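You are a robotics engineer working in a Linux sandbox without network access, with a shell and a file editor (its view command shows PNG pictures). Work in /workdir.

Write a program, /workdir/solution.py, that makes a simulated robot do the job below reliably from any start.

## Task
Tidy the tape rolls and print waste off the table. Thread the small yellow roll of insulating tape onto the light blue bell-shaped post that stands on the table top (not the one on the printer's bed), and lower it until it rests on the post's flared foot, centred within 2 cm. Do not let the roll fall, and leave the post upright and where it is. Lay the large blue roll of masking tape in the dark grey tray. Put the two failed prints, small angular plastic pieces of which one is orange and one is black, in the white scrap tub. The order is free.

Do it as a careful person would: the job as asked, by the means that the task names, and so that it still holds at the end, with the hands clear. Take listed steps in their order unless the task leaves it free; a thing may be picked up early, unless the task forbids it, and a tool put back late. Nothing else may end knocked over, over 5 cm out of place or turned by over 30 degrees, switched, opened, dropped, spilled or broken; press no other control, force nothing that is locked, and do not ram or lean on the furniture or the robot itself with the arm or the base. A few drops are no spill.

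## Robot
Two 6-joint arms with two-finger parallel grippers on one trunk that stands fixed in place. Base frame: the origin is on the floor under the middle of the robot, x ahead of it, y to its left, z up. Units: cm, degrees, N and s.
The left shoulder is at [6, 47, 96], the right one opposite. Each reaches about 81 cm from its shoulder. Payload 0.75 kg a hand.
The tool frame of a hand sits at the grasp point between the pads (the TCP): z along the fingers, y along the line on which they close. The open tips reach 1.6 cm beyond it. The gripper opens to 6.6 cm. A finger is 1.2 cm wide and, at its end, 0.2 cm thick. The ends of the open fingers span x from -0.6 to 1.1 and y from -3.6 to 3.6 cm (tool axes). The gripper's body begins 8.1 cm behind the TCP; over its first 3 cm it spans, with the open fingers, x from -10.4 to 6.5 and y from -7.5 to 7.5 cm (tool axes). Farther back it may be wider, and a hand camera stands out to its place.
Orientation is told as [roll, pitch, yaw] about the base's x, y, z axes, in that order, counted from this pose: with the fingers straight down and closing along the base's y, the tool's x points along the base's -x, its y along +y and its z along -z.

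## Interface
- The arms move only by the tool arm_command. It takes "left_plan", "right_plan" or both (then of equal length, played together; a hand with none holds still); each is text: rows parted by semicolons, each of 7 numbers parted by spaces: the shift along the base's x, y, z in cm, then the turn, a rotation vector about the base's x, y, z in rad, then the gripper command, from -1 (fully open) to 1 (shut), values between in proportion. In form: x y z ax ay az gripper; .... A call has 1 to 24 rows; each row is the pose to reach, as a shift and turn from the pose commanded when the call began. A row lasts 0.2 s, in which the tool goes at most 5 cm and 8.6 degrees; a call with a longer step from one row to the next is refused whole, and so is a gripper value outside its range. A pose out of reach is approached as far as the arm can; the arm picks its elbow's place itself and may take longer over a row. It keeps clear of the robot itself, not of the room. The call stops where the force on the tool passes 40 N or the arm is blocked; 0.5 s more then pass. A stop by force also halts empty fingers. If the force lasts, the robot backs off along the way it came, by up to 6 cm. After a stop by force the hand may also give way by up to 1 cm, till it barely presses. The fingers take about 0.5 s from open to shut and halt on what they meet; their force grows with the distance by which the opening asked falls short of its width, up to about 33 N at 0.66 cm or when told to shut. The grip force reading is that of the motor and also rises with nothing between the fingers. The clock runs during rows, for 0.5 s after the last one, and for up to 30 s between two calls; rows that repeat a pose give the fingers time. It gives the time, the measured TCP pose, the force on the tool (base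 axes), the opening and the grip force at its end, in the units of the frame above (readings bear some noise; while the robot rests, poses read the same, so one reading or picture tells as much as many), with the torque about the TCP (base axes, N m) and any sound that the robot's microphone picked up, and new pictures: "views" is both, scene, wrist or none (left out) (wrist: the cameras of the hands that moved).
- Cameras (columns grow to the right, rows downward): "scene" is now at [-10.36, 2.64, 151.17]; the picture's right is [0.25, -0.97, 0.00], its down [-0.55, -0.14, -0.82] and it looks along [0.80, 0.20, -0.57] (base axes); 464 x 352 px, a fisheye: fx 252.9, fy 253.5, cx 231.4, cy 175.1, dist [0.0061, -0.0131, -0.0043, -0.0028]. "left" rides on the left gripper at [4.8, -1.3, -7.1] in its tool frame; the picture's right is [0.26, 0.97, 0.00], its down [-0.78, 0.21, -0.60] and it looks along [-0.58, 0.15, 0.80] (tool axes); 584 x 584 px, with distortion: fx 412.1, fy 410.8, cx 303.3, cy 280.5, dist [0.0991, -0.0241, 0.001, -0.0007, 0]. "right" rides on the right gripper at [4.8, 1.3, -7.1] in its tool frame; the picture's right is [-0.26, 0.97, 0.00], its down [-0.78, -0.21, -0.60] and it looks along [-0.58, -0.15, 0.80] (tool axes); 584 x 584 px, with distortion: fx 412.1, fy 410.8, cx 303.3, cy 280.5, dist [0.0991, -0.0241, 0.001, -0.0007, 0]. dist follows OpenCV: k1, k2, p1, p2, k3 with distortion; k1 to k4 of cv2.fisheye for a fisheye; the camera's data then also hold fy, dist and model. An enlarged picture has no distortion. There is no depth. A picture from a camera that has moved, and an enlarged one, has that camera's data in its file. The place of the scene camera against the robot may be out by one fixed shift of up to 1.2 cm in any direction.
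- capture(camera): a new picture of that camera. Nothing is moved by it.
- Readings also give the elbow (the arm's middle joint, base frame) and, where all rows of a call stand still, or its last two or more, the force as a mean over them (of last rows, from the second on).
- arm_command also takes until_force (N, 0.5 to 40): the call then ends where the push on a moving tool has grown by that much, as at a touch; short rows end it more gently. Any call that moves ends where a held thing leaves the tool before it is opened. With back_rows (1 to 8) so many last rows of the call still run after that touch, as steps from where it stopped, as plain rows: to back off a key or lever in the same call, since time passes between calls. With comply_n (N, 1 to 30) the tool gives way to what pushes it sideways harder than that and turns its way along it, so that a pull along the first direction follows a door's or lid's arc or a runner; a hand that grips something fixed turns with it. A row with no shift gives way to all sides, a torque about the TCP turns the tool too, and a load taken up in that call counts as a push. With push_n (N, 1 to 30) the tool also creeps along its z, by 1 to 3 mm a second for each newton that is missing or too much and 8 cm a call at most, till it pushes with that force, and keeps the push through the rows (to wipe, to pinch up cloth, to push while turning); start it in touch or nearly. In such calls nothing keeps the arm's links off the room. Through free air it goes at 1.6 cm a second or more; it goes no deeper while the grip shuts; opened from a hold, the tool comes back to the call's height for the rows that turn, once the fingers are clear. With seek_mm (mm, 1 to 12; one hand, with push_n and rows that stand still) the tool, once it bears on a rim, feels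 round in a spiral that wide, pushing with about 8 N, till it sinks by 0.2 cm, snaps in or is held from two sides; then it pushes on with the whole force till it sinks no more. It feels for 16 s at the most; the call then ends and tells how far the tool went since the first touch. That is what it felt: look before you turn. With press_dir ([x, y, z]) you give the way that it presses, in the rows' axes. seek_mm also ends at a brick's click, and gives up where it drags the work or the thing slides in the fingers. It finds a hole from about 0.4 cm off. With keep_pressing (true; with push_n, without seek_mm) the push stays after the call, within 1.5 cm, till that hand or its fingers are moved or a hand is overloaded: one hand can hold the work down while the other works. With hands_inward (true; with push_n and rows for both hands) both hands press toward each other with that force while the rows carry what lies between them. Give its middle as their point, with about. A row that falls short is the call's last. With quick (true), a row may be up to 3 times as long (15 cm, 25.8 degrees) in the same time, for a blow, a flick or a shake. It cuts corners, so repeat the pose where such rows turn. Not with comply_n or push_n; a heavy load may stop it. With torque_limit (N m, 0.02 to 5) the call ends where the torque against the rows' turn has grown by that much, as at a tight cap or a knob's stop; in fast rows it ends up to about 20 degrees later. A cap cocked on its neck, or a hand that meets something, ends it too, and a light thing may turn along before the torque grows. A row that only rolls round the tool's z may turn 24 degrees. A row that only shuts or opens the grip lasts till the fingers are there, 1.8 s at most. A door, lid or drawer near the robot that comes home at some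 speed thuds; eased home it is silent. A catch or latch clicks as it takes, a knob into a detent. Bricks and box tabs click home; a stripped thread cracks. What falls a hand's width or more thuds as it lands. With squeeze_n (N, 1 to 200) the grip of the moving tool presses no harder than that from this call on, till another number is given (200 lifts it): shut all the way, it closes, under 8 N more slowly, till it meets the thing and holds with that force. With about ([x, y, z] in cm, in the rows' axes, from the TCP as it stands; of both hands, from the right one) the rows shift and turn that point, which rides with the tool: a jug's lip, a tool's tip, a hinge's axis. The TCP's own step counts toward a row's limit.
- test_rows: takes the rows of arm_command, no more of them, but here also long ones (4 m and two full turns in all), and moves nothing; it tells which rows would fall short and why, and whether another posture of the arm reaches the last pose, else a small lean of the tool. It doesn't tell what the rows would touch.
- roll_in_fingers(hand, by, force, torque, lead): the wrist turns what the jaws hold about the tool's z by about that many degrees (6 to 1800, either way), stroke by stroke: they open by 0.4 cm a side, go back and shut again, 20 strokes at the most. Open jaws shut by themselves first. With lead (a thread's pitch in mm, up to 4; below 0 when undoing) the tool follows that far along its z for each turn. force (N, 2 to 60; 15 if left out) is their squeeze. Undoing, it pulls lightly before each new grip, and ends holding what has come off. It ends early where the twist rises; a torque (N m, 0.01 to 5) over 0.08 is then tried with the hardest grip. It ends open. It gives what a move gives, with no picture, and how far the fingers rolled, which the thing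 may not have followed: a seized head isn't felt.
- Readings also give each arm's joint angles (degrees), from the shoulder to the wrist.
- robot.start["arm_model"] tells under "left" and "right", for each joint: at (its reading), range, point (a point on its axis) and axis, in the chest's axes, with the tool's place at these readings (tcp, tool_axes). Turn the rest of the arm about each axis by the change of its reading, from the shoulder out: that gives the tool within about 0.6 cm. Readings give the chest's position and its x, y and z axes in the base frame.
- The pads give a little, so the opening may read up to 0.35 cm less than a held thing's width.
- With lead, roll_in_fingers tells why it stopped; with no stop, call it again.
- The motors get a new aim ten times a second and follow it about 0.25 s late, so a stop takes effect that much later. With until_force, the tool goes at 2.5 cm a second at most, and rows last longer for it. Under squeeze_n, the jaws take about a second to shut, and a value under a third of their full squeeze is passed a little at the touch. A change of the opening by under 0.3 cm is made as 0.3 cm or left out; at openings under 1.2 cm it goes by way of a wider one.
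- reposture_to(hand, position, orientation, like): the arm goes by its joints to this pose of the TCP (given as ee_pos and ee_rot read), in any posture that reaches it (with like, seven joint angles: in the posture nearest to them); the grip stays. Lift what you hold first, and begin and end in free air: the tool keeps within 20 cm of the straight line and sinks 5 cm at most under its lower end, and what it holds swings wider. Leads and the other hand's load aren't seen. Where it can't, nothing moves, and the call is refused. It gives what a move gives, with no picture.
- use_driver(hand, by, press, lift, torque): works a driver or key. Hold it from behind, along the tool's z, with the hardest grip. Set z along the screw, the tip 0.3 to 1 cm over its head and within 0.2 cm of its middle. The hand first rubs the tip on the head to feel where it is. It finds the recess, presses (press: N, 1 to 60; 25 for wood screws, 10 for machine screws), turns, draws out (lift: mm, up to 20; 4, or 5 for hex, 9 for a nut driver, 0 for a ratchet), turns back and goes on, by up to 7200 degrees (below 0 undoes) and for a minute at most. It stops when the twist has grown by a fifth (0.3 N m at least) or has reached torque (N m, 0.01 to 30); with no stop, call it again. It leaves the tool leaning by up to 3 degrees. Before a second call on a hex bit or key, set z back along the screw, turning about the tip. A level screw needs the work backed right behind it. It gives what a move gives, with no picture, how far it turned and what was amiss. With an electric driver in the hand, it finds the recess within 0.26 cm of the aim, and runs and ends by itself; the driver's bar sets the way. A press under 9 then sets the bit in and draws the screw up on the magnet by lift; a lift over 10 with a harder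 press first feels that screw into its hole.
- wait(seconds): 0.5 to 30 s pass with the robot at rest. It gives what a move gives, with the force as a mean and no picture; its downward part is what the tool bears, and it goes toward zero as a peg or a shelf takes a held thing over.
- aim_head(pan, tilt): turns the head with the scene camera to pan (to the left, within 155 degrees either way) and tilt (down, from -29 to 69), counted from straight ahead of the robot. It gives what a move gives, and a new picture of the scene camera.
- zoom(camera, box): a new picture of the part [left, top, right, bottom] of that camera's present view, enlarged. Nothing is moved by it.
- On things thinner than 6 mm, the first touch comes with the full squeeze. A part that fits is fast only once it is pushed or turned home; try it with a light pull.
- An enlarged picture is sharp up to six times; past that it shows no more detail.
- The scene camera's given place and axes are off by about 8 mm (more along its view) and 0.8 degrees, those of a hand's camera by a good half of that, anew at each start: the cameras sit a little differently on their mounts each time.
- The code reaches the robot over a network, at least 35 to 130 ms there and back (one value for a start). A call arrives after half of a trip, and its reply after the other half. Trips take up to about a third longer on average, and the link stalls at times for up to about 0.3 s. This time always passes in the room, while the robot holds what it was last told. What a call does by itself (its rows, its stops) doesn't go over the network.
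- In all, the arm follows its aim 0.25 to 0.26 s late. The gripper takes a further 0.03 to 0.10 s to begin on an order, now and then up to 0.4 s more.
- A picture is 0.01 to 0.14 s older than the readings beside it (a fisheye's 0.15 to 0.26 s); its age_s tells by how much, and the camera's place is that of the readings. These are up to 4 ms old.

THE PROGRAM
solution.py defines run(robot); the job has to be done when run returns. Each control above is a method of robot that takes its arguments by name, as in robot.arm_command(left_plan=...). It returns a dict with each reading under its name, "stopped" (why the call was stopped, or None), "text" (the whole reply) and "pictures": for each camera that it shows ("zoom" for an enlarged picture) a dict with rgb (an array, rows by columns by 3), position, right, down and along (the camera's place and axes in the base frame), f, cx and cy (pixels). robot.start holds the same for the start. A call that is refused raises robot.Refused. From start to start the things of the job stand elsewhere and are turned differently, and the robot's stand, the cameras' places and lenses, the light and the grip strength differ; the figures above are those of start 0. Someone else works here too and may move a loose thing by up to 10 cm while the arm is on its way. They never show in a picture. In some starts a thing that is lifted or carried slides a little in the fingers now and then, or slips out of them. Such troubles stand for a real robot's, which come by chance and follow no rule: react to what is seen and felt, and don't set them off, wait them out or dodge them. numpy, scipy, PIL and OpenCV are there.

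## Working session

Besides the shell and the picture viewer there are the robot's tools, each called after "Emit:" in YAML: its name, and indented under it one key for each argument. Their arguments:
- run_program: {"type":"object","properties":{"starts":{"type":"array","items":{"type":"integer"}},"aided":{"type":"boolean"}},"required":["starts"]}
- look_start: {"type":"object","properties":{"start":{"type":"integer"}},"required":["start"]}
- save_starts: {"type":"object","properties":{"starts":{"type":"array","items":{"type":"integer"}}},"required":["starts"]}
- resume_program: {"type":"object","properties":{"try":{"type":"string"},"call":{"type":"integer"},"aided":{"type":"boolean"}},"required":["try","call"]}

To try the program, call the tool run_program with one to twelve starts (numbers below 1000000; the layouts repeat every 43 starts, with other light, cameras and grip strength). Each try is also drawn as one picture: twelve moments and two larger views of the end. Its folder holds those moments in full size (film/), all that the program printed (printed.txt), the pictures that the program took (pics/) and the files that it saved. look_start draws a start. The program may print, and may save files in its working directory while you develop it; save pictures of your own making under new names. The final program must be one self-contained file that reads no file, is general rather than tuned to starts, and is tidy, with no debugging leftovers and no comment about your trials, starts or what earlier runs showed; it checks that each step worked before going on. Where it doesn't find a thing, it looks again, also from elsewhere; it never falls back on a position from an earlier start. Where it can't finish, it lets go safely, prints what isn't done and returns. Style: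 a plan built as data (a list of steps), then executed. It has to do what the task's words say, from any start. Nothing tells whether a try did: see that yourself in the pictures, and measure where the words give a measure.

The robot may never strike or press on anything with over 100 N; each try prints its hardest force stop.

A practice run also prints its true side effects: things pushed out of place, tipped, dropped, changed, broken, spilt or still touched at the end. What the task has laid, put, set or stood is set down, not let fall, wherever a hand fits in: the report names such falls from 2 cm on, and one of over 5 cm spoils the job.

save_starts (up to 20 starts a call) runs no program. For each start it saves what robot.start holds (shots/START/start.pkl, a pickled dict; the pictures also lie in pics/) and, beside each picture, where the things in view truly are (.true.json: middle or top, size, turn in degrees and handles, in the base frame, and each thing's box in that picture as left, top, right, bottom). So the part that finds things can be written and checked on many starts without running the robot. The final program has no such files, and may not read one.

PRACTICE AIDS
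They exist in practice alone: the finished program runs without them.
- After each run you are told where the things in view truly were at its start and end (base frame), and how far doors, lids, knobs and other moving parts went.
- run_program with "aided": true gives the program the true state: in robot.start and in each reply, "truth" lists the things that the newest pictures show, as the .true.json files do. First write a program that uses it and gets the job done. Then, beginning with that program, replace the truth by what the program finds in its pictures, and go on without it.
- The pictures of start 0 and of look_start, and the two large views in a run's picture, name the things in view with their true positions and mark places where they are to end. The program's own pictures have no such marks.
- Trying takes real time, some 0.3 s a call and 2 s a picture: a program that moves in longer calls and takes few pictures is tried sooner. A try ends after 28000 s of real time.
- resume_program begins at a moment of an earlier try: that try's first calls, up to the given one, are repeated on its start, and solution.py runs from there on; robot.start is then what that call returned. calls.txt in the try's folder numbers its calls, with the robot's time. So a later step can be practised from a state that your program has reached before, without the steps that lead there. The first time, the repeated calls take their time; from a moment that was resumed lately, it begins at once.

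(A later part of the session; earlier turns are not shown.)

View /workdir/v/a.png

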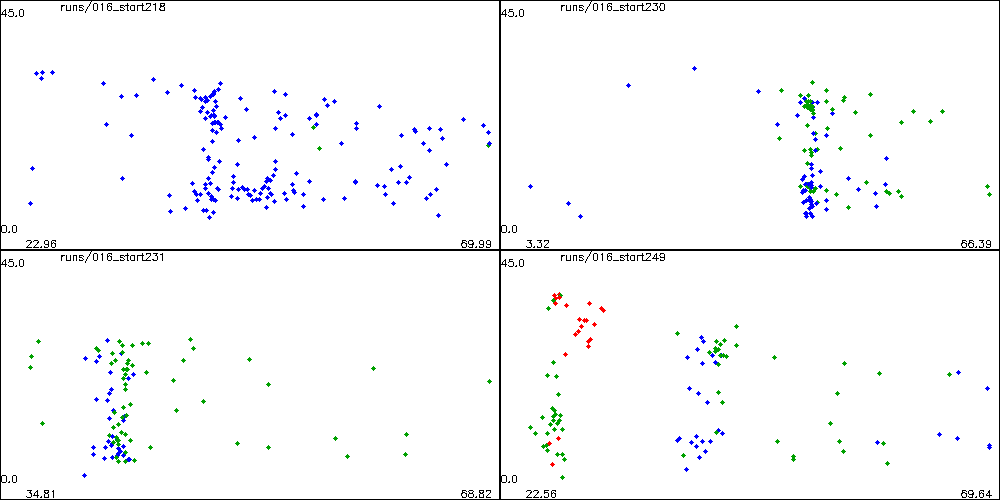

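```bash
cd /workdir && ls && wc -l src/*.py && cat build.sh && cat src/10_head.py src/20_arm.py
```

```text
__pycache__
a1.py
a2.py
a3.py
a4.py
a5.py
a6.py
a7.py
b1.py
b2.py
b3.py
b4.py
b5.py
b6.py
bak
build.sh
c1.py
c2.py
c3.py
c4.py
c5.py
c6.py
dev.py
dev_solution.py
dv.py
ed.py
err.pkl
fr.pkl
kin.py
kin0.py
layouts.pkl
lg.sh
lk.py
mont.py
off.py
pics
plot.py
rec.py
replay.py
runs
shots
showlog.py
sol.py
solution.py
spy.py
src
start0
t1.py
t2.py
t3.py
t4.py
t5.py
t6.py
t6b.py
t6c.py
t7.py
t8.py
t9.py
tab.py
tab.txt
v
vis0.py
   90 src/10_head.py
   98 src/20_arm.py
  104 src/30_shapes.py
  115 src/40_view.py
  138 src/45_fit.py
   71 src/50_estimator.py
  209 src/60_world.py
   65 src/70_room.py
  238 src/80_planner.py
  202 src/90_hand.py
  133 src/95_job.py
 1463 total
#!/bin/sh
cd /workdir; cat src/*.py > sol.py
"""Tidy two rolls of tape and two failed prints off the table.

The arms' readings and the cameras' mounts are off by centimetres and degrees, so the program calibrates
them as it works: it fits the known shapes to their outlines in each picture and solves all these sightings
together for the joints' offsets, the mounts and the poses of the things. Grasps, views and seats are
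chosen by a search over reach and clearance.

Units are cm and degrees. A pose is a 4 x 4 matrix; most helpers take stacks of them.
"""
from collections import namedtuple
from contextlib import suppress

import cv2
import numpy as np
from scipy import ndimage
from scipy.optimize import differential_evolution
from scipy.spatial.transform import Rotation


class Trouble(Exception):
    """A step did not go as planned."""


# ------------------------------------------------------------------------------------------------ poses

def shift(x=0.0, y=0.0, z=0.0):
    offset = np.stack(np.broadcast_arrays(x, y, z), -1)
    pose = np.tile(np.eye(4), offset.shape[:-1] + (1, 1))
    pose[..., :3, 3] = offset
    return pose


def turn(axis, degrees):
    i, j = {'x': (1, 2), 'y': (2, 0), 'z': (0, 1)}[axis]
    angle = np.radians(degrees)
    pose = np.tile(np.eye(4), np.shape(angle) + (1, 1))
    pose[..., i, i] = pose[..., j, j] = np.cos(angle)
    pose[..., j, i] = np.sin(angle)
    pose[..., i, j] = -np.sin(angle)
    return pose


def pointing(heading, tilt):
    """The tool with its fingers `tilt` off the vertical toward `heading`, closing along a level line."""
    return turn('z', heading) @ turn('y', 180 - tilt)


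def inverse(pose):
    return np.linalg.inv(pose)


def place_of(pose):
    return pose[..., :3, 3]


def transform(pose, points):
    return points @ np.swapaxes(pose[..., :3, :3], -1, -2) + pose[..., None, :3, 3]


def nudge(pose, change):
    """The pose shifted by change[:3] and turned about its own origin by the rotation vector change[3:]."""
    change = np.asarray(change, float)
    spin = Rotation.from_rotvec(np.radians(change[..., 3:]).reshape(-1, 3)).as_matrix()
    axes = spin.reshape(change.shape[:-1] + (3, 3)) @ pose[..., :3, :3]
    nudged = shift(*np.moveaxis(place_of(pose) + change[..., :3], -1, 0))
    nudged[..., :3, :3] = axes
    return nudged


def gap(pose, start):
    """The change that nudges `start` to `pose`."""
    spin = pose[..., :3, :3] @ np.swapaxes(start[..., :3, :3], -1, -2)
    vector = Rotation.from_matrix(spin.reshape(-1, 3, 3)).as_rotvec(degrees=True)
    return np.concatenate([place_of(pose) - place_of(start), vector.reshape(spin.shape[:-1])], -1)


def length(vectors):
    return np.linalg.norm(vectors, axis=-1)


def between(start, end, stride, twist):
    """Poses from just after `start` to `end`, at most `stride` cm and `twist` degrees apart."""
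    change = gap(end, start)
    count = int(np.ceil(max(length(change[:3]) / stride, length(change[3:]) / twist, 1)))
    return nudge(start, np.arange(1, count + 1)[:, None] / count * change)


def heading_of(vector):
    return np.degrees(np.arctan2(vector[..., 1], vector[..., 0]))


# ------------------------------------------------------------------------------------------------- arms

SIDES = {'left': 1, 'right': -1}
UPPER_ARM, FOREARM, HAND = 30.585, 30.0, 19.97
JOINT_LOW = np.array([-170, -88, 14, -120, 8, -170])
JOINT_HIGH = np.array([170, 80, 150, 120, 123, 170])
JOINT_PACE = np.array([3, 3, 4, 6, 5, 6])
OPEN, RELEASE = 6.6, 1.0


def arm_frames(shoulder, joints):
    """The poses of the elbow, the wrist and the tool."""
    swing, lift, bend, twist, pitch, roll = np.moveaxis(joints, -1, 0)
    elbow = shift(*np.moveaxis(shoulder, -1, 0)) @ turn('z', swing) @ turn('y', lift) @ shift(z=UPPER_ARM)
    wrist = elbow @ turn('y', bend) @ shift(z=FOREARM)
    return elbow, wrist, wrist @ turn('z', twist) @ turn('y', pitch) @ turn('z', roll) @ shift(z=HAND)


def solve_joints(shoulder, tool):
    """The joint angles for a tool pose, elbow up. Out of reach the elbow's angle is below zero."""
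    wrist = place_of(tool) - HAND * tool[..., :3, 2] - shoulder
    cosine = (length(wrist) ** 2 - UPPER_ARM ** 2 - FOREARM ** 2) / (2 * UPPER_ARM * FOREARM)
    bend = np.arccos(np.clip(cosine, -1, 1))
    lift = (np.arctan2(length(wrist[..., :2]), wrist[..., 2])
            - np.arctan2(FOREARM * np.sin(bend), UPPER_ARM + FOREARM * np.cos(bend)))
    swing, lift, bend = heading_of(wrist), np.degrees(lift), np.degrees(bend)
    hand = turn('y', -lift - bend) @ turn('z', -swing) @ tool
    return np.stack([swing, lift, bend - 100 * np.maximum(cosine - 1, 0), heading_of(hand[..., :3, 2]),
                     np.degrees(np.arccos(np.clip(hand[..., 2, 2], -1, 1))),
                     heading_of(hand[..., 2, :2] * [-1, 1])], -1)


def lead(joints, sense):
    """How far the commands must lead these joint angles: by a dead band along the last motion, and by the sag."""
    lever = length(place_of(arm_frames(np.zeros(3), joints)[1] @ shift(z=6))[:2]) / 50
    band = np.array([0.12, 0.18 + 0.93 * lever, 0.38, 0.07, 0.2, 0.09])
    return sense * band - np.array([0, 1.4 * lever, 0.4, 0, 0.08, 0])


class Arm:
    """Drives one arm to joint angles as they are read."""

    def __init__(self, robot, side):
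        self.robot, self.side = robot, side
        self.shoulder = np.array([6.0, 47.0 * SIDES[side], 96.0])
        self.home = solve_joints(self.shoulder, shift(25, self.shoulder[1], 118) @ pointing(0, 0))
        self.sense, self.opening, self.aim = np.zeros(6), OPEN, None
        self.read(robot.start)

    def read(self, reply):
        roll, pitch, yaw = reply[f'{self.side}_ee_rot']
        self.reading = (shift(*reply[f'{self.side}_ee_pos']) @ turn('z', yaw) @ turn('y', pitch)
                        @ turn('x', roll) @ pointing(0, 0))
        self.joints = solve_joints(self.shoulder, self.reading)
        self.posture = list(reply[f'{self.side}_joint angles'])
        self.width = reply[f'{self.side}_grip_width']

    def command(self, joints):
        return arm_frames(self.shoulder, joints + lead(joints, self.sense))[2]

    def reset(self, joints):
        """Goes to `joints` by an absolute command. Rows count from the last command, which is then known."""
        self.sense = np.zeros(6)
        aim = self.command(joints)
        orientation = Rotation.from_matrix((aim @ pointing(0, 0))[:3, :3]).as_euler('xyz', degrees=True)
        with suppress(self.robot.Refused):
            self.read(self.robot.reposture_to(hand=self.side, position=place_of(aim).tolist(),
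                                              orientation=orientation.tolist(), like=self.posture))
        self.aim = aim

    def follow(self, path):
        """Runs through the joint angles of `path` and settles."""
        rows, resting = [self.aim], self.joints
        for joints in path:
            moving = np.abs(joints - resting) > 0.04
            self.sense = np.where(moving, np.sign(joints - resting), self.sense)
            resting = np.where(moving, joints, resting)
            rows.extend(between(rows[-1], self.command(joints), 4.5, 8))
        self.play(rows[1:] + rows[-1:] * 3)

    def grip(self, opening):
        if opening != self.opening:
            self.opening = opening
            self.play([self.aim] * 5)

    def play(self, poses):
        for first in range(0, len(poses), 24):
            chunk = np.array(poses[first:first + 24])
            rows = gap(chunk, self.aim)
            rows = np.c_[rows[:, :3], np.radians(rows[:, 3:]), np.full(len(rows), 1 - 2 * self.opening / OPEN)]
            plan = ';'.join(' '.join(f'{value:.5f}' for value in row) for row in rows)
            reply = self.robot.arm_command(**{f'{self.side}_plan': plan}, views='none')
            self.read(reply)
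            self.aim = chunk[-1]
            if reply['stopped']:
                self.reset(self.joints)
                raise Trouble(f"the {self.side} arm was stopped: {reply['stopped']}")
```

```bash
cd /workdir && cat src/30_shapes.py src/40_view.py
```

```text
# ----------------------------------------------------------------------------------------------- shapes
# A loft is a stack of rounded rectangles, each (z, middle x, middle y, half x, half y, radius added).

def revolved(*profile):
    return np.array([(z, 0, 0, 0, 0, radius) for z, radius in profile], float)


def wedge(*levels):
    return np.array([(z, (x0 + x1) / 2, (y0 + y1) / 2, abs(x1 - x0) / 2, abs(y1 - y0) / 2, 0)
                     for z, (x0, x1), (y0, y1) in levels])


def block(xs, ys, zs):
    return wedge((zs[0], xs, ys), (zs[1], xs, ys))


def section(level):
    """The corners of one level of a loft, in turn."""
    z, x, y, half_x, half_y, radius = level
    count = 4 if radius == 0 else 16 if half_x else 64
    angle = (np.arange(count) + 0.5) * 2 * np.pi / count
    cos, sin = np.cos(angle), np.sin(angle)
    return np.c_[x + half_x * np.sign(cos) + radius * cos, y + half_y * np.sign(sin) + radius * sin,
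                 np.full(count, z)]


def along_loop(corners, spacing, measure=None):
    """Points spread evenly round a closed loop, and the side that each lies on."""
    measure = corners if measure is None else measure
    run = np.r_[0, np.cumsum(length(np.roll(measure, -1, 0) - measure))]
    count = max(int(np.ceil(run[-1] / spacing)), 4)
    index = np.interp((np.arange(count) + 0.5) / count * run[-1], run, np.arange(len(run)))
    side = np.minimum(index.astype(int), len(corners) - 1)
    return corners[side] + (index - side)[:, None] * (np.roll(corners, -1, 0) - corners)[side], side


def loft_distance(loft, points):
    z = points[..., 2]
    x, y, half_x, half_y, radius = (np.interp(z, loft[:, 0], column) for column in loft.T[1:])
    dx, dy = np.abs(points[..., 0] - x) - half_x, np.abs(points[..., 1] - y) - half_y
    across = np.hypot(np.maximum(dx, 0), np.maximum(dy, 0)) + np.minimum(np.maximum(dx, dy), 0) - radius
    beyond = np.maximum(loft[0, 0] - z, z - loft[-1, 0])
    return np.hypot(np.maximum(across, 0), np.maximum(beyond, 0)) + np.minimum(np.maximum(across, beyond), 0)


class Shape:
    """A union of lofts, less a cavity.

    The top face's colour ends inside at the radius `mouth`. Below the height `cut` the outline is not used.
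    """

    def __init__(self, *lofts, cavity=None, mouth=None, cut=-np.inf):
        self.lofts, self.cavity, self.cut = lofts, cavity, cut
        self.mouth = None if mouth is None else section((lofts[0][-1, 0], 0, 0, 0, 0, mouth))
        self.pieces = [np.r_[section(low), section(high)] for loft in lofts for low, high in zip(loft, loft[1:])]
        self.corners = np.concatenate(self.pieces)
        self.low, self.high = self.corners.min(0), self.corners.max(0)
        self.middle, self.size = (self.low + self.high) / 2, length(self.high - self.low)

    def distance(self, points):
        distance = np.min([loft_distance(loft, points) for loft in self.lofts], 0)
        return distance if self.cavity is None else np.maximum(distance, -loft_distance(self.cavity, points))

    def skin(self, spacing, rise):
        """Points on the outer surface, on levels at most `rise` apart; the corners are among them."""
        points = []
        for loft in self.lofts:
            for z in np.linspace(loft[0, 0], loft[-1, 0], int(np.ptp(loft[:, 0]) / rise) + 2):
                corners = section([np.interp(z, loft[:, 0], column) for column in loft.T])
                points += [corners] if len(corners) == 4 else []
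                if np.ptp(corners, axis=0).max() > spacing:
                    points.append(along_loop(corners, spacing)[0])
        return np.concatenate(points)


def finger_shape(opening, tips_only=False):
    """Both fingers in the tool's axes."""
    levels = [(-7.8, (-2.8, 3.1), (0.3, 3.0)), (-5.0, (-2.7, 3.0), (0.3, 2.6)),
              (-1.0, (-1.06, 1.41), (0.22, 1.12)), (1.6, (-0.25, 0.76), (0.0, 0.16))][2 * tips_only:]
    return Shape(*(wedge(*((z, xs, sign * (opening / 2 + np.array(ys))) for z, xs, ys in levels))
                   for sign in (1, -1)), cut=-0.99)


def palm_shape(side):
    """The rail of the fingers, the hand's camera and the block opposite, in the tool's axes."""
    camera_y = -1.3 * SIDES[side]
    return Shape(block((-2.6, 3.0), (-7.6, 7.6), (-11, -7.8)),
                 block((4.1, 6.5), (camera_y - 1.2, camera_y + 1.2), (-9.5, -6.6)),
                 block((-11.9, -2.6), (-2.8, 2.8), (-14, -10)))


POST = Shape(revolved((0, 3.15), (1.12, 3.15), (5.28, 1.56), (13.46, 1.56), (13.8, 1.21)))
SMALL_ROLL = Shape(revolved((0, 3.1), (1.9, 3.1)), cavity=revolved((-9, 1.7), (9, 1.7)), mouth=2.0)
LARGE_ROLL = Shape(revolved((0, 5.6), (2.5, 5.6)), cavity=revolved((-9, 3.8), (9, 3.8)), mouth=4.12)
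PRINT = Shape(block((-2.2, 2.2), (-1.5, 1.5), (0, 0.5)), block((-2.2, -1.7), (-1.5, 1.5), (0, 1.13)),
              block((-2.0, -1.5), (-1.3, 1.7), (1.13, 1.8)), block((-1.8, -1.3), (-1.1, 1.9), (1.8, 2.5)))
TRAY = Shape(np.array([(z, 0, 0, 8.7, 5.2, 1.3) for z in (0, 2.8)]),
             cavity=np.array([(z, 0, 0, 8.7, 5.2, 0.9) for z in (0.3, 2.8, 20)]))
WRIST = Shape(revolved((-23, 3.3), (-11, 3.3)))
LIMB = Shape(revolved((-33, 4.5), (0, 3.3)))
TUB = Shape(revolved((0, 3.9), (7, 4.6)), cavity=revolved((0.4, 3.7), (7, 4.35), (20, 4.35)))
TUB_MOUTH = Shape(revolved((6.99, 4.1), (7, 4.1)))


# --------------------------------------------------------------------------------------------- pictures

TABLE_HEIGHT = 90.0
WORK_AREA = ((22.0, 74.0), (-56.0, 60.0))
HUES = {'orange': (22, 11), 'yellow': (52, 11), 'light blue': (198, 12), 'blue': (225, 14)}


def ramp(value, zero, one):
    return np.clip((value - zero) / (one - zero), 0, 1)


def grid(xs, ys, step):
    return np.stack(np.meshgrid(np.arange(*xs, step), np.arange(*ys, step), indexing='ij'), -1)


EVERYWHERE = grid(*WORK_AREA, 9).reshape(-1, 2) + 4


def camera_pose(picture):
    pose = shift(*picture['position'])
    pose[:3, :3] = Rotation.from_matrix(np.c_[picture['right'], picture['down'], picture['along']]).as_matrix()
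    return pose


class View:
    """A picture without distortion, its colours taken relative to the table top's."""

    def __init__(self, rgb, filled, focal, centre, camera, whites):
        """`whites` gathers the table's colour in this camera's pictures, as some of them show little of it."""
        self.filled, self.focal, self.centre = filled, focal, np.asarray(centre, float)
        smooth = cv2.GaussianBlur(rgb.astype(np.float32), (0, 0), 0.8)
        spots = grid(*WORK_AREA, 1.0).reshape(-1, 2)
        pixels = self.project(transform(inverse(camera), np.c_[spots, np.full(len(spots), TABLE_HEIGHT)]))
        colours = self.sample(smooth, pixels)[self.sample(filled, pixels) > 0]
        pale = colours[(colours.min(1) > 0.65 * colours.max(1)) & (colours.max(1) > 70)]
        if len(pale) < 20:
            pale = smooth[smooth.min(2) >= np.percentile(smooth.min(2), 80)]
        whites.append(np.median(pale[pale.sum(1) >= np.percentile(pale.sum(1), 30)], 0))
        usual = np.median(sorted(whites, key=sum)[len(whites) // 2:], 0)
        self.colours = np.float32(smooth / usual / np.clip(whites[-1].sum() / usual.sum(), 0.8, 1.15))
        self.hsv = cv2.cvtColor(self.colours, cv2.COLOR_RGB2HSV)
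        self.maps = {}

    @classmethod
    def of(cls, pictures, whites):
        """One view from one picture, or from several enlarged parts of the same picture."""
        focal = np.mean([picture['f'] for picture in pictures])
        spans = [[(np.array(corner) - (picture['cx'], picture['cy'])) * focal / picture['f']
                  for corner in ((0, 0), picture['rgb'].shape[1::-1])] for picture in pictures]
        low, high = np.min(spans, (0, 1)).round(), np.max(spans, (0, 1)).round()
        size = tuple(int(extent) for extent in high - low)
        rgb, filled = np.zeros(size[::-1] + (3,), np.uint8), np.zeros(size[::-1], np.uint8)
        for picture in sorted(pictures, key=lambda part: part['f']):
            lens = np.array([[picture['f'], 0, picture['cx']], [0, picture.get('fy', picture['f']), picture['cy']],
                             [0, 0, 1]])
            ideal = np.array([[focal, 0, -low[0]], [0, focal, -low[1]], [0, 0, 1]])
            columns, rows = cv2.initUndistortRectifyMap(lens, picture.get('dist'), None, ideal, size, cv2.CV_32FC1)
            height, width = picture['rgb'].shape[:2]
            inside = (columns >= 1) & (columns <= width - 2) & (rows >= 1) & (rows <= height - 2)
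            rgb[inside] = cv2.remap(picture['rgb'], columns, rows, cv2.INTER_LINEAR)[inside]
            filled[inside] = 1
        return cls(rgb, filled, focal, -low, camera_pose(pictures[0]), whites)

    def project(self, points):
        return self.focal * points[..., :2] / np.maximum(points[..., 2:], 0.3) + self.centre

    @staticmethod
    def sample(image, pixels):
        """The image's values at these (column, row) places, and zero outside it."""
        flat = pixels.reshape(-1, 2).astype(np.float32)
        padded = np.r_[flat, np.zeros((-len(flat) % 1024 or 1024, 2), np.float32)].reshape(-1, 1024, 2)
        values = cv2.remap(image, np.clip(padded, -9, 30000), None, cv2.INTER_LINEAR)
        return values.reshape((-1,) + image.shape[2:])[:len(flat)].reshape(pixels.shape[:-1] + image.shape[2:])

    def silhouette(self, shape, pose, margin, hollow=False):
        """The pixels that the shape hides, widened by `margin` cm; if hollow, less its opening."""
        mask = np.zeros(self.filled.shape, np.uint8)
        for colour, pieces in ((1, shape.pieces), (0, [section(shape.cavity[1])] if hollow else [])):
            for points in (transform(pose, piece) for piece in pieces):
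                if points[:, 2].max() > 0.3:
                    hull = cv2.convexHull(np.int32(self.project(points)))
                    cv2.fillConvexPoly(mask, hull, colour)
                    cv2.polylines(mask, [hull], True, 1, int(2 * margin * self.focal / max(points[:, 2].max(), 5)) + 1)
        return mask > 0

    def likeness(self, look):
        """How much each pixel looks like a thing of this colour, from 0 to 1."""
        if look not in self.maps:
            hue, saturation, value = cv2.split(self.hsv)
            coloured = ramp(saturation, 0.15, 0.4) * ramp(value * saturation, 0.06, 0.16)
            bluish = cv2.GaussianBlur((self.colours[..., 2] - self.colours[..., 0]) / (value + 0.1), (0, 0), 0.8)
            if look in HUES:
                middle, spread = HUES[look]
                self.maps[look] = coloured * ramp(np.abs(hue - middle), spread + 3, spread - 3)
            elif look == 'black':
                self.maps[look] = (1 - coloured) * ramp(value - 1.5 * bluish, 0.8, 0.45)
            elif look == 'matt black':
                self.maps[look] = (1 - coloured) * ramp(value, 0.65, 0.45) * ramp(bluish, 0.1, 0.04)
            elif look == 'blue-grey':
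                self.maps[look] = ramp(saturation, 0.45, 0.3) * ramp(value, 0.95, 0.8) * ramp(bluish, 0.03, 0.11)
            else:
                ridge = cv2.morphologyEx(value, cv2.MORPH_TOPHAT, np.ones((11, 11), np.uint8))
                self.maps[look] = (1 - coloured) * ramp(value, 0.6, 0.8) * ramp(ridge, 0.04, 0.14)
        return self.maps[look]

    def blurred(self, look, pixels):
        """The likeness as seen at a coarser grain; a thin rim is first widened to it."""
        key = look, max(int(round(pixels)), 1)
        if key not in self.maps:
            width = key[1] | 1 if look == 'pale rim' else 1
            widened = cv2.dilate(self.likeness(look), np.ones((width, width), np.uint8))
            self.maps[key] = cv2.GaussianBlur(widened, (0, 0), key[1] / 3)
        return self.maps[key]
```

```bash
cd /workdir && cat src/45_fit.py src/50_estimator.py src/60_world.py
```

```text
# --------------------------------------------------------------------------- fitting shapes to outlines

Pattern = namedtuple('Pattern', 'shape look slack nearest', defaults=[0])
Fit = namedtuple('Fit', 'pose weights offsets support exposure surprise')
GRAIN = 0.5


def edge_stencil(look):
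    """Steps outward from an outline, and the weights of the likeness there: a ridge or a fall."""
    return (np.array([-2, 0, 2]), np.array([-0.5, 1, -0.5])) if look == 'pale rim' else (np.array([-1, 1]), np.array([1, -1]))


def outline(view, shape, pose, count):
    """About `count` points of the outline in and near the picture, in the camera's axes, and their normals."""
    loops = [transform(pose, piece) for piece in shape.pieces]
    hulls = [cv2.convexHull(np.float32(view.project(loop)), returnPoints=False)[:, 0] for loop in loops]
    loops = [loop[hull] for loop, hull in zip(loops, hulls)]
    if shape.mouth is not None:
        mouth = transform(pose, shape.mouth)
        loops.append(mouth[cv2.convexHull(np.float32(view.project(mouth)), clockwise=True, returnPoints=False)[:, 0]])
    flats = [view.project(loop) for loop in loops]
    size = np.array(view.filled.shape[::-1])
    spacing = 2.7 * length(np.clip(np.ptp(np.concatenate(flats), axis=0), 10, size)) / count
    sides = [np.roll(flat, -1, 0) - flat for flat in flats]
    outward = [side[:, ::-1] * (1, -1) / (length(side)[:, None] + 1e-9) for side in sides]
    points, normals = [], []
    for index, (loop, flat) in enumerate(zip(loops, flats)):
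        spread, side = along_loop(loop, spacing, flat)
        beside = view.project(spread) + 0.7 * outward[index][side]
        free = (spread[:, 2] > 1) & ((spread - place_of(pose)) @ pose[:3, 2] > shape.cut)
        free &= (np.abs(beside - size / 2) < size / 2 + 0.5 * size.min()).all(1)
        for other in range(len(hulls) if index < len(hulls) else 0):
            if other != index:
                free &= (beside @ outward[other].T - (flats[other] * outward[other]).sum(1)).max(1) > 0
        points.append(spread[free])
        normals.append(outward[index][side][free])
    return np.concatenate(points), np.concatenate(normals)


def pixel_rates(view, pose, points):
    """How the points move in the picture as the pose is nudged: points by 2 by 6."""
    x, y, z = points.T
    zero = np.zeros(len(points))
    by_place = view.focal * np.moveaxis(np.array([[1 / z, zero, -x / z ** 2], [zero, 1 / z, -y / z ** 2]]), -1, 0)
    return np.concatenate([by_place, np.radians(np.cross((points - place_of(pose))[:, None], by_place))], -1)


def slide(view, clear, pattern, pose, covariance):
    """Slides the outline over the picture as far as the covariance allows; gives the best score and pose."""
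    points, normals = outline(view, pattern.shape, pose, 50)
    if len(points) < 10:
        return 0.0, pose
    middle = transform(pose, pattern.shape.middle[None])
    grain = GRAIN * view.focal / max(points[:, 2].mean(), 5)
    rates = pixel_rates(view, pose, middle)[0]
    doubt = rates @ covariance @ rates.T + np.eye(2) * (grain / 3) ** 2
    steps = np.minimum(3.5 * np.sqrt(np.diag(doubt)) // grain, 25)
    moves = grain * grid((-steps[0], steps[0] + 1), (-steps[1], steps[1] + 1), 1).reshape(-1, 2)
    surprise = (moves @ np.linalg.inv(doubt) * moves).sum(1)
    moves, surprise = moves[surprise < 14], surprise[surprise < 14]
    taps, weights = edge_stencil(pattern.look)
    probes = view.project(points) + grain * normals * taps[:, None, None] + moves[:, None, None]
    contrast = weights @ view.sample(view.blurred(pattern.look, grain), probes)
    usable = view.sample(clear, probes).min(1)
    scores = (contrast * usable).sum(1) / np.maximum(usable.sum(1), 0.6 * len(points))
    best = np.argmax(scores - 0.005 * surprise)
    goal = view.project(middle)[0] + moves[best]
    for _ in range(2):
        middle = transform(pose, pattern.shape.middle[None])
        rates = pixel_rates(view, pose, middle)[0]
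        gain = covariance @ rates.T @ np.linalg.inv(rates @ covariance @ rates.T + np.eye(2))
        pose = nudge(pose, gain @ (goal - view.project(middle)[0]))
    return scores[best], pose


def align(view, clear, pattern, pose, covariance):
    """The pose near this one at which the outline best meets the picture, nearer and farther ones tried too."""
    ray = np.r_[transform(pose, pattern.shape.middle[None])[0], 0, 0, 0]
    farther = covariance @ ray / np.sqrt(ray @ covariance @ ray)
    depths = np.array([0, -1, 1, -2, 2, -3, 3])
    scores, poses = zip(*(slide(view, clear, pattern, nudge(pose, depth * farther), covariance) for depth in depths))
    return poses[np.argmax(scores - 0.01 * depths ** 2)]


def find_edges(view, clear, look, pixels, normals, reach):
    """For each outline point: how far out its edge lies, how clear that is, and whether it can be seen."""
    along = np.arange(-np.ceil(reach) - 5, np.ceil(reach) + 5.5)
    probes = pixels[:, None] + normals[:, None] * along[:, None]
    taps, weights = edge_stencil(look)
    stencil = np.bincount(4 + 2 * taps, weights, 9)
    contrast = ndimage.correlate1d(view.sample(view.likeness(look), probes), stencil, axis=1)
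    usable = ndimage.minimum_filter1d(view.sample(clear, probes), 5, axis=1)
    best = np.argmax(contrast * usable * np.maximum(1 - 0.5 * (along / reach) ** 2, 0) * (np.abs(along) <= reach), 1)
    colours = view.sample(view.colours, probes)
    sharpness = (np.maximum(ndimage.correlate1d(colours.sum(2), stencil, axis=1), 0) if look == 'pale rim'
                 else length(np.gradient(colours, axis=1)))
    weights = sharpness ** 3 * (np.abs(along - along[best, None]) <= 2) + 1e-12
    every = np.arange(len(pixels))
    return (weights @ along / weights.sum(1), (contrast * usable)[every, best], usable[:, len(along) // 2] > 0)


def is_in_sight(pixels, usable):
    """Whether a fifth of an outline shows, or else a good stretch of it."""
    return usable.sum() >= 8 and (usable.mean() > 0.2 or usable.sum() * np.median(length(pixels[1:] - pixels[:-1])) > 90)


def fit_outline(view, clear, pattern, pose, expected, covariance):
    """Fits the pose to the edges near its outline, or gives None where too little of it is in view.

    The result holds what the picture alone tells: weights @ gap(true pose, pose) should equal offsets.
    """
    prior = np.linalg.inv(np.linalg.cholesky(covariance))
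    swell = 0.0
    for narrowing in (1.4, 1.0, 0.7, 0.4, 0.25, 0.15, 0.15):
        points, normals = outline(view, pattern.shape, pose, 160)
        if len(points) < 20:
            return None
        scale = view.focal / np.median(points[:, 2])
        noise = np.hypot(0.5, pattern.slack * scale)
        reach = max(narrowing * GRAIN * scale, 3 * noise + 1)
        misses, contrast, usable = find_edges(view, clear, pattern.look, view.project(points), normals, reach)
        if not is_in_sight(view.project(points), usable):
            return None
        agreement = usable * ramp(contrast, 0.1, 0.35) / (1 + ((misses - swell) / (0.5 * reach)) ** 2) ** 2
        rates = np.einsum('ni,nij->nj', normals, pixel_rates(view, pose, points))
        # The first column lets the whole outline swell a little, as blur and the shape's errors make it.
        rows = np.c_[np.ones(len(points)), rates, misses] * np.sqrt(agreement * 40 / len(points))[:, None] / noise
        rows = np.linalg.qr(np.r_[rows, np.eye(1, 8) / (0.7 * noise)], mode='r')[:7]
        strayed = gap(pose, expected)
        system = np.r_[rows, np.c_[np.zeros(6), prior, -prior @ strayed]]
        solution = np.linalg.lstsq(system[:, :7], system[:, 7], rcond=None)[0]
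        swell, step, pose = solution[0], solution[1:], nudge(pose, solution[1:])
    hits = usable & (contrast > 0.2) & (np.abs(misses - swell - rates @ step) < 2 * noise + 0.3)
    weights = rows[1:, 1:7]
    surprise = np.sum((system[:, :7] @ solution - system[:, 7]) ** 2)
    return Fit(pose, weights, rows[1:, 7] - weights @ step, hits.sum() / usable.sum(), usable.mean(), surprise)


# ------------------------------------------------------------------------------------------ calibration
# A chain leads from the base to a camera or a thing. It has three blocks of six unknowns: the offsets of an
# arm's joints, the error of the carrier (a tool or the table) and the body's own error.

Chain = namedtuple('Chain', 'on_arm shoulder joints nominal blocks')
Sighting = namedtuple('Sighting', 'camera thing pose weights offsets time')
UNMODELLED = np.array([0.06, 0.06, 0.06, 0.4, 0.4, 0.4])


def stacked(records):
    return type(records[0])(*(stacked(column) if isinstance(column[0], Chain) else np.array(column)
                              for column in zip(*records)))


def chain_poses(chain, values):
    tool = arm_frames(chain.shoulder, chain.joints + values[..., 0, :])[2]
    carrier = np.where(np.asarray(chain.on_arm)[..., None, None], tool, np.eye(4))
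    return carrier @ nudge(np.eye(4), values[..., 1, :]) @ nudge(chain.nominal, values[..., 2, :])


class Estimator:
    """Robust least squares over all sightings so far; the later ones count for more."""

    def __init__(self):
        self.values, self.spreads, self.covariance = np.zeros((0, 6)), np.zeros(0), np.zeros((0, 0))
        self.sightings = []
        self.time = 0

    def add_block(self, *spreads):
        self.values, self.spreads = np.r_[self.values, np.zeros((1, 6))], np.r_[self.spreads, spreads]
        self.covariance = np.pad(self.covariance, (0, 6))
        self.covariance[-6:, -6:] = np.diag(np.square(spreads))
        return len(self.values) - 1

    def pose(self, chain):
        return chain_poses(chain, self.values[list(chain.blocks)])

    def relative(self, cameras, things):
        """Each thing's pose in its camera, and the rates at which all unknowns change that pose."""
        blocks, step = np.c_[cameras.blocks, things.blocks], 1e-5
        trials = step * np.eye(19, 18, -1).reshape(19, 1, 3, 6)
        seers = inverse(chain_poses(cameras, self.values[cameras.blocks] + trials))
        seen = chain_poses(things, self.values[things.blocks] + trials)
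        poses = seers[0] @ seen[0]
        local = gap(np.r_[seers[1:] @ seen[0], seers[0] @ seen[1:]], poses) / step
        rates = np.zeros((len(blocks), self.values.size, 6))
        columns = (6 * blocks[:, :, None] + np.arange(6)).reshape(len(blocks), 36)
        np.add.at(rates, (np.arange(len(blocks))[:, None], columns), np.moveaxis(local, 0, 1))
        return poses, np.swapaxes(rates, 1, 2)

    def expect(self, camera, thing):
        """Where the camera should see the thing, and the covariance of that pose."""
        (pose,), (rates,) = self.relative(stacked([camera]), stacked([thing]))
        return pose, rates @ self.covariance @ rates.T + np.diag(UNMODELLED ** 2)

    def add_sighting(self, camera, thing, fit):
        soften = np.linalg.inv(np.linalg.cholesky(np.eye(6) + fit.weights * UNMODELLED ** 2 @ fit.weights.T))
        self.sightings.append(Sighting(camera, thing, fit.pose, soften @ fit.weights, soften @ fit.offsets, self.time))
        sightings = stacked(self.sightings)
        for trusting in (True, False):
            poses, rates = self.relative(sightings.camera, sightings.thing)
            misses = sightings.offsets - np.einsum('nij,nj->ni', sightings.weights, gap(poses, sightings.pose))
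            trust = 1 / (1 + np.sum(misses ** 2, 1) / 15) / (1 + 0.1 * (self.time - sightings.time))
            trust[-1] = 1 if trusting else trust[-1]
            rows = (np.sqrt(trust)[:, None, None] * sightings.weights @ rates * self.spreads).reshape(misses.size, -1)
            spread = np.linalg.inv(rows.T @ rows + np.eye(self.values.size))
            pull = rows.T @ (np.sqrt(trust)[:, None] * misses).ravel() - self.values.ravel() / (self.spreads + 1e-12)
            self.values += (self.spreads * (spread @ pull)).reshape(-1, 6)
        self.covariance = spread * np.outer(self.spreads, self.spreads)


# ------------------------------------------------------------------------------- what is known of the room

Kind = namedtuple('Kind', 'shape pattern symmetry')
Body = namedtuple('Body', 'carrier nominal block')
KINDS = {
    'post': Kind(POST, Pattern(POST, 'light blue', 0.03), 0),
    'masking tape': Kind(LARGE_ROLL, Pattern(LARGE_ROLL, 'blue', 0.03), 0),
    'insulating tape': Kind(SMALL_ROLL, Pattern(SMALL_ROLL, 'yellow', 0.025), 0),
    'orange print': Kind(PRINT, Pattern(PRINT, 'orange', 0.07), 360),
    'tub': Kind(TUB, Pattern(Shape(revolved((6.99, 4.5), (7, 4.5))), 'pale rim', 0.04, nearest=11.5), 0),
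    'tray': Kind(TRAY, Pattern(Shape(np.array([(z, 0, 0, 8.7, 5.2, 1.3) for z in (2.6, 2.75)])), 'blue-grey', 0.08), 180),
    'black print': Kind(PRINT, Pattern(PRINT, 'black', 0.07), 360),
}
VESSELS = 'tray', 'tub'
SLIDE, NUDGE = np.array([0.25, 0.25, 0.25, 3, 3, 3]), np.array([0.6, 0.6, 0.15, 1.5, 1.5, 6])
TUMBLES = turn('y', -90), turn('x', 90), turn('x', -102), turn('y', 150)
RING_HEIGHT = 4.9


def lying(shape, attitude):
    """The pose in which the shape lies on a floor in this attitude, with its middle above the origin."""
    x, y, _ = transform(attitude, shape.middle[None])[0]
    return shift(-x, -y, -transform(attitude, shape.corners)[:, 2].min()) @ attitude


def around(place):
    return place[:2] + grid((-9, 10), (-9, 10), 9).reshape(-1, 2)


class World:
    """The calibration and the poses of the things, kept up to date from pictures."""

    def __init__(self, arms):
        self.arms, self.estimator, self.things = arms, Estimator(), {}
        self.missing, self.fallen, self.binned = set(KINDS), set(), set()
        add = self.estimator.add_block
        self.exact, self.table = add(0, 0, 0, 0, 0, 0), add(0, 0, 0.5, 0, 0, 0)
        self.carriers = {'head': (self.exact, self.exact), 'table': (self.exact, self.table)}
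        self.mounts = {'head': add(0.7, 0.7, 0.9, 0.7, 0.7, 0.7)}
        for side in arms:
            self.carriers[side] = add(1.2, 0.8, 0.8, 3.5, 3.0, 3.5), add(0.35, 0.35, 0.35, 0.2, 0.2, 0.2)
            self.mounts[side] = add(0.5, 0.35, 0.6, 0.5, 0.5, 0.5)

    def chain(self, body):
        blocks, arm = self.carriers[body.carrier] + (body.block,), self.arms.get(body.carrier)
        if arm is None:
            return Chain(False, np.zeros(3), np.zeros(6), body.nominal, blocks)
        return Chain(True, arm.shoulder, arm.joints, body.nominal, blocks)

    def pose(self, name):
        return self.estimator.pose(self.chain(self.things[name]))

    def middle(self, name):
        return transform(self.pose(name), KINDS[name].shape.middle[None])[0]

    def table_height(self):
        return TABLE_HEIGHT + self.estimator.values[self.table, 2]

    def frames(self, side, joints):
        """The true poses of the elbow, the wrist and the tool when the joints read so."""
        offsets, error = self.estimator.values[list(self.carriers[side])]
        elbow, wrist, tool = arm_frames(self.arms[side].shoulder, joints + offsets)
        return elbow, wrist, tool @ nudge(np.eye(4), error)

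    def tool(self, side):
        return self.frames(side, self.arms[side].joints)[2]

    def joints_for(self, side, tool):
        offsets, error = self.estimator.values[list(self.carriers[side])]
        return solve_joints(self.arms[side].shoulder, tool @ inverse(nudge(np.eye(4), error))) - offsets

    def camera(self, carrier, picture):
        nominal = camera_pose(picture)
        if carrier in self.arms:
            nominal = inverse(self.arms[carrier].reading) @ nominal
        return Body(carrier, nominal, self.mounts[carrier])

    def put(self, name, carrier, pose, spreads):
        """Starts afresh with a thing: it now rides on `carrier`, at about `pose`."""
        base = self.estimator.pose(self.chain(Body(carrier, np.eye(4), self.exact)))
        self.things[name] = Body(carrier, inverse(base) @ pose, self.estimator.add_block(*spreads))

    def drop(self, name):
        """Guesses where a thing that has left the fingers has landed: below them, or down the post."""
        x, y, _ = self.middle(name)
        threaded = length(place_of(self.pose('post'))[:2] - (x, y)) < 0.6
        self.put(name, 'table', shift(x, y, self.table_height() + threaded * RING_HEIGHT), 2 * NUDGE)
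        self.fallen.add(name)
        self.missing.add(name)

    def holds(self, vessel, name):
        """Whether the thing's middle is within the walls of the tray or the tub, or above its opening."""
        middle = transform(inverse(self.pose(vessel)), self.middle(name)[None])
        return loft_distance(KINDS[vessel].shape.cavity, middle)[0] < 0

    def cover(self, view, camera, but):
        """For each pixel, the distance to the nearest known body there other than `but`."""
        bodies = [(KINDS[name].shape, self.pose(name), 0.25,
                   name in VESSELS and but in self.things and self.holds(name, but))
                  for name in self.things if name != but]
        for side, arm in self.arms.items():
            elbow, wrist, tool = self.frames(side, arm.joints)
            if side != camera.carrier:
                bodies += [(finger_shape(arm.width), tool, 0.4), (palm_shape(side), tool, 0.8), (WRIST, tool, 1.0),
                           (LIMB, wrist, 1.5), (LIMB, elbow, 3.0)]
            elif but != 'fingers':
                bodies.append((finger_shape(arm.width), tool, 0.15))
        to_camera = inverse(self.estimator.pose(self.chain(camera)))
        cover = np.where(view.filled > 0, np.inf, 0)
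        for shape, pose, *manner in bodies:
            hidden = view.silhouette(shape, to_camera @ pose, *manner)
            cover[hidden] = np.minimum(cover[hidden], length(transform(to_camera @ pose, shape.corners)).min())
        return cover

    @staticmethod
    def clear(cover, pattern, pose):
        return (cover > length(transform(pose, pattern.shape.middle[None])[0])).astype(np.uint8)

    def confirm(self, view, camera, name):
        """Refines a thing's pose. Tells whether it is where it should be, or None if too little of it shows."""
        if name == 'fingers':
            body = Body(camera.carrier, np.eye(4), self.exact)
            pattern = Pattern(finger_shape(self.arms[camera.carrier].width, tips_only=True), 'matt black', 0.03)
        else:
            body, pattern = self.things[name], KINDS[name].pattern
        expected, covariance = self.estimator.expect(self.chain(camera), self.chain(body))
        if length(transform(expected, pattern.shape.middle[None])[0]) < pattern.nearest:
            return None
        clear = self.clear(self.cover(view, camera, name), pattern, expected)
        pixels = view.project(outline(view, pattern.shape, expected, 160)[0])
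        usable = view.sample(clear, pixels) > 0
        if not is_in_sight(pixels, usable):
            return None
        start = align(view, clear, pattern, expected, covariance)
        fit = fit_outline(view, clear, pattern, start, expected, covariance)
        if fit is None or fit.surprise > 30 or fit.support < (0.75 if name == 'fingers' or fit.exposure < 0.3 else 0.55):
            return False if usable.mean() > 0.4 else None
        self.estimator.add_sighting(self.chain(camera), self.chain(body), fit)
        self.missing -= {name} if fit.exposure > 0.4 else set()
        return True

    def search(self, view, camera, name, spots):
        """Looks for a thing that lies on the table near one of these spots; tells whether it was found."""
        shape, pattern, symmetry = KINDS[name]
        cover, to_base = self.cover(view, camera, name), self.estimator.pose(self.chain(camera))
        to_camera, level = inverse(to_base), np.zeros((6, 6))
        level[:3, :3] = to_camera[:3, :2] @ to_camera[:3, :2].T
        alike = cv2.dilate(view.likeness(pattern.look), np.ones((7, 7), np.uint8))
        fallen, patch = name in self.fallen, grid((-6, 6.1), (-6, 6.1), 0.75).reshape(-1, 2)
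        lies = [turn('z', yaw) @ lying(shape, attitude) for yaw in range(0, symmetry or 1, 15)
                for attitude in (np.eye(4),) + (TUMBLES if fallen and shape is PRINT else ())]
        guesses = []
        for x, y in spots:
            spot = to_camera @ shift(x, y, self.table_height())
            clear = self.clear(cover, pattern, spot)
            pixels = view.project(transform(spot, np.c_[patch, np.full(len(patch), pattern.shape.middle[2])]))
            if (view.sample(alike, pixels) * view.sample(clear, pixels)).max() > 0.5:
                guesses += [slide(view, clear, pattern, spot @ lie, 4 * level) for lie in lies]
        rise, lean = (0.4, 6) if fallen else (0.03, 0.3)
        block, found = self.estimator.add_block(5, 5, rise, lean, lean, 20 if symmetry else 0), []
        for _, pose in sorted(guesses, key=lambda guess: -guess[0])[:3 + len(lies) // 5]:
            clear = self.clear(cover, pattern, pose)
            score, pose = slide(view, clear, pattern, pose, 0.2 * level)
            body = Body('table', shift(z=TABLE_HEIGHT - self.table_height()) @ to_base @ pose, block)
            fit = fit_outline(view, clear, pattern, pose, *self.estimator.expect(self.chain(camera), self.chain(body)))
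            if fit is not None and score > 0.35 and fit.support > 0.65 and fit.exposure > 0.25 and fit.surprise < 30:
                found.append((score + fit.support, body, fit))
        if found:
            _, self.things[name], fit = max(found, key=lambda entry: entry[0])
            self.estimator.add_sighting(self.chain(camera), self.chain(self.things[name]), fit)
            self.missing.discard(name)
        return bool(found)

    def follow(self, view, camera, name, slacks):
        """Measures anew, with ever more slack, a thing that may have slid in the fingers or been nudged."""
        body, pose = self.things[name], self.pose(name)
        for spreads in slacks:
            self.put(name, body.carrier, pose, spreads)
            seen = self.confirm(view, camera, name)
            if seen:
                return True
            self.things[name] = body
        return seen

    def update(self, view, camera):
        """Refines all that is in view. Tells for each thing whether it was seen, or None if it could not be."""
        self.estimator.time += 1
        if camera.carrier in self.arms and self.arms[camera.carrier].width > OPEN - 0.1:
            self.confirm(view, camera, 'fingers')
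        seen = dict.fromkeys(KINDS)
        for name, body in sorted(self.things.items(), key=lambda entry: entry[1].carrier == 'table'):
            if body.carrier == camera.carrier:
                seen[name] = self.follow(view, camera, name, (SLIDE, 3 * SLIDE, 7 * SLIDE))
            else:
                seen[name] = self.confirm(view, camera, name)
        for name in [name for name in seen if seen[name] is False and self.things[name].carrier == 'table']:
            seen[name] = bool(self.follow(view, camera, name, [NUDGE])
                              or self.search(view, camera, name, around(self.middle(name))))
        return seen

    def shows_in_tub(self, view, camera, name):
        """Whether a patch of a print's colour shows within the tub's rim."""
        tub = inverse(self.estimator.pose(self.chain(camera))) @ self.pose('tub')
        inside = view.silhouette(TUB_MOUTH, tub, 0) & (self.cover(view, camera, 'tub') > length(place_of(tub)))
        look = KINDS[name].pattern.look
        alike = view.likeness(look) * (view.hsv[..., 2] < 0.3 if look == 'black' else 1)
        return alike[inside].sum() * (length(place_of(tub)) / view.focal) ** 2 > 0.8
```

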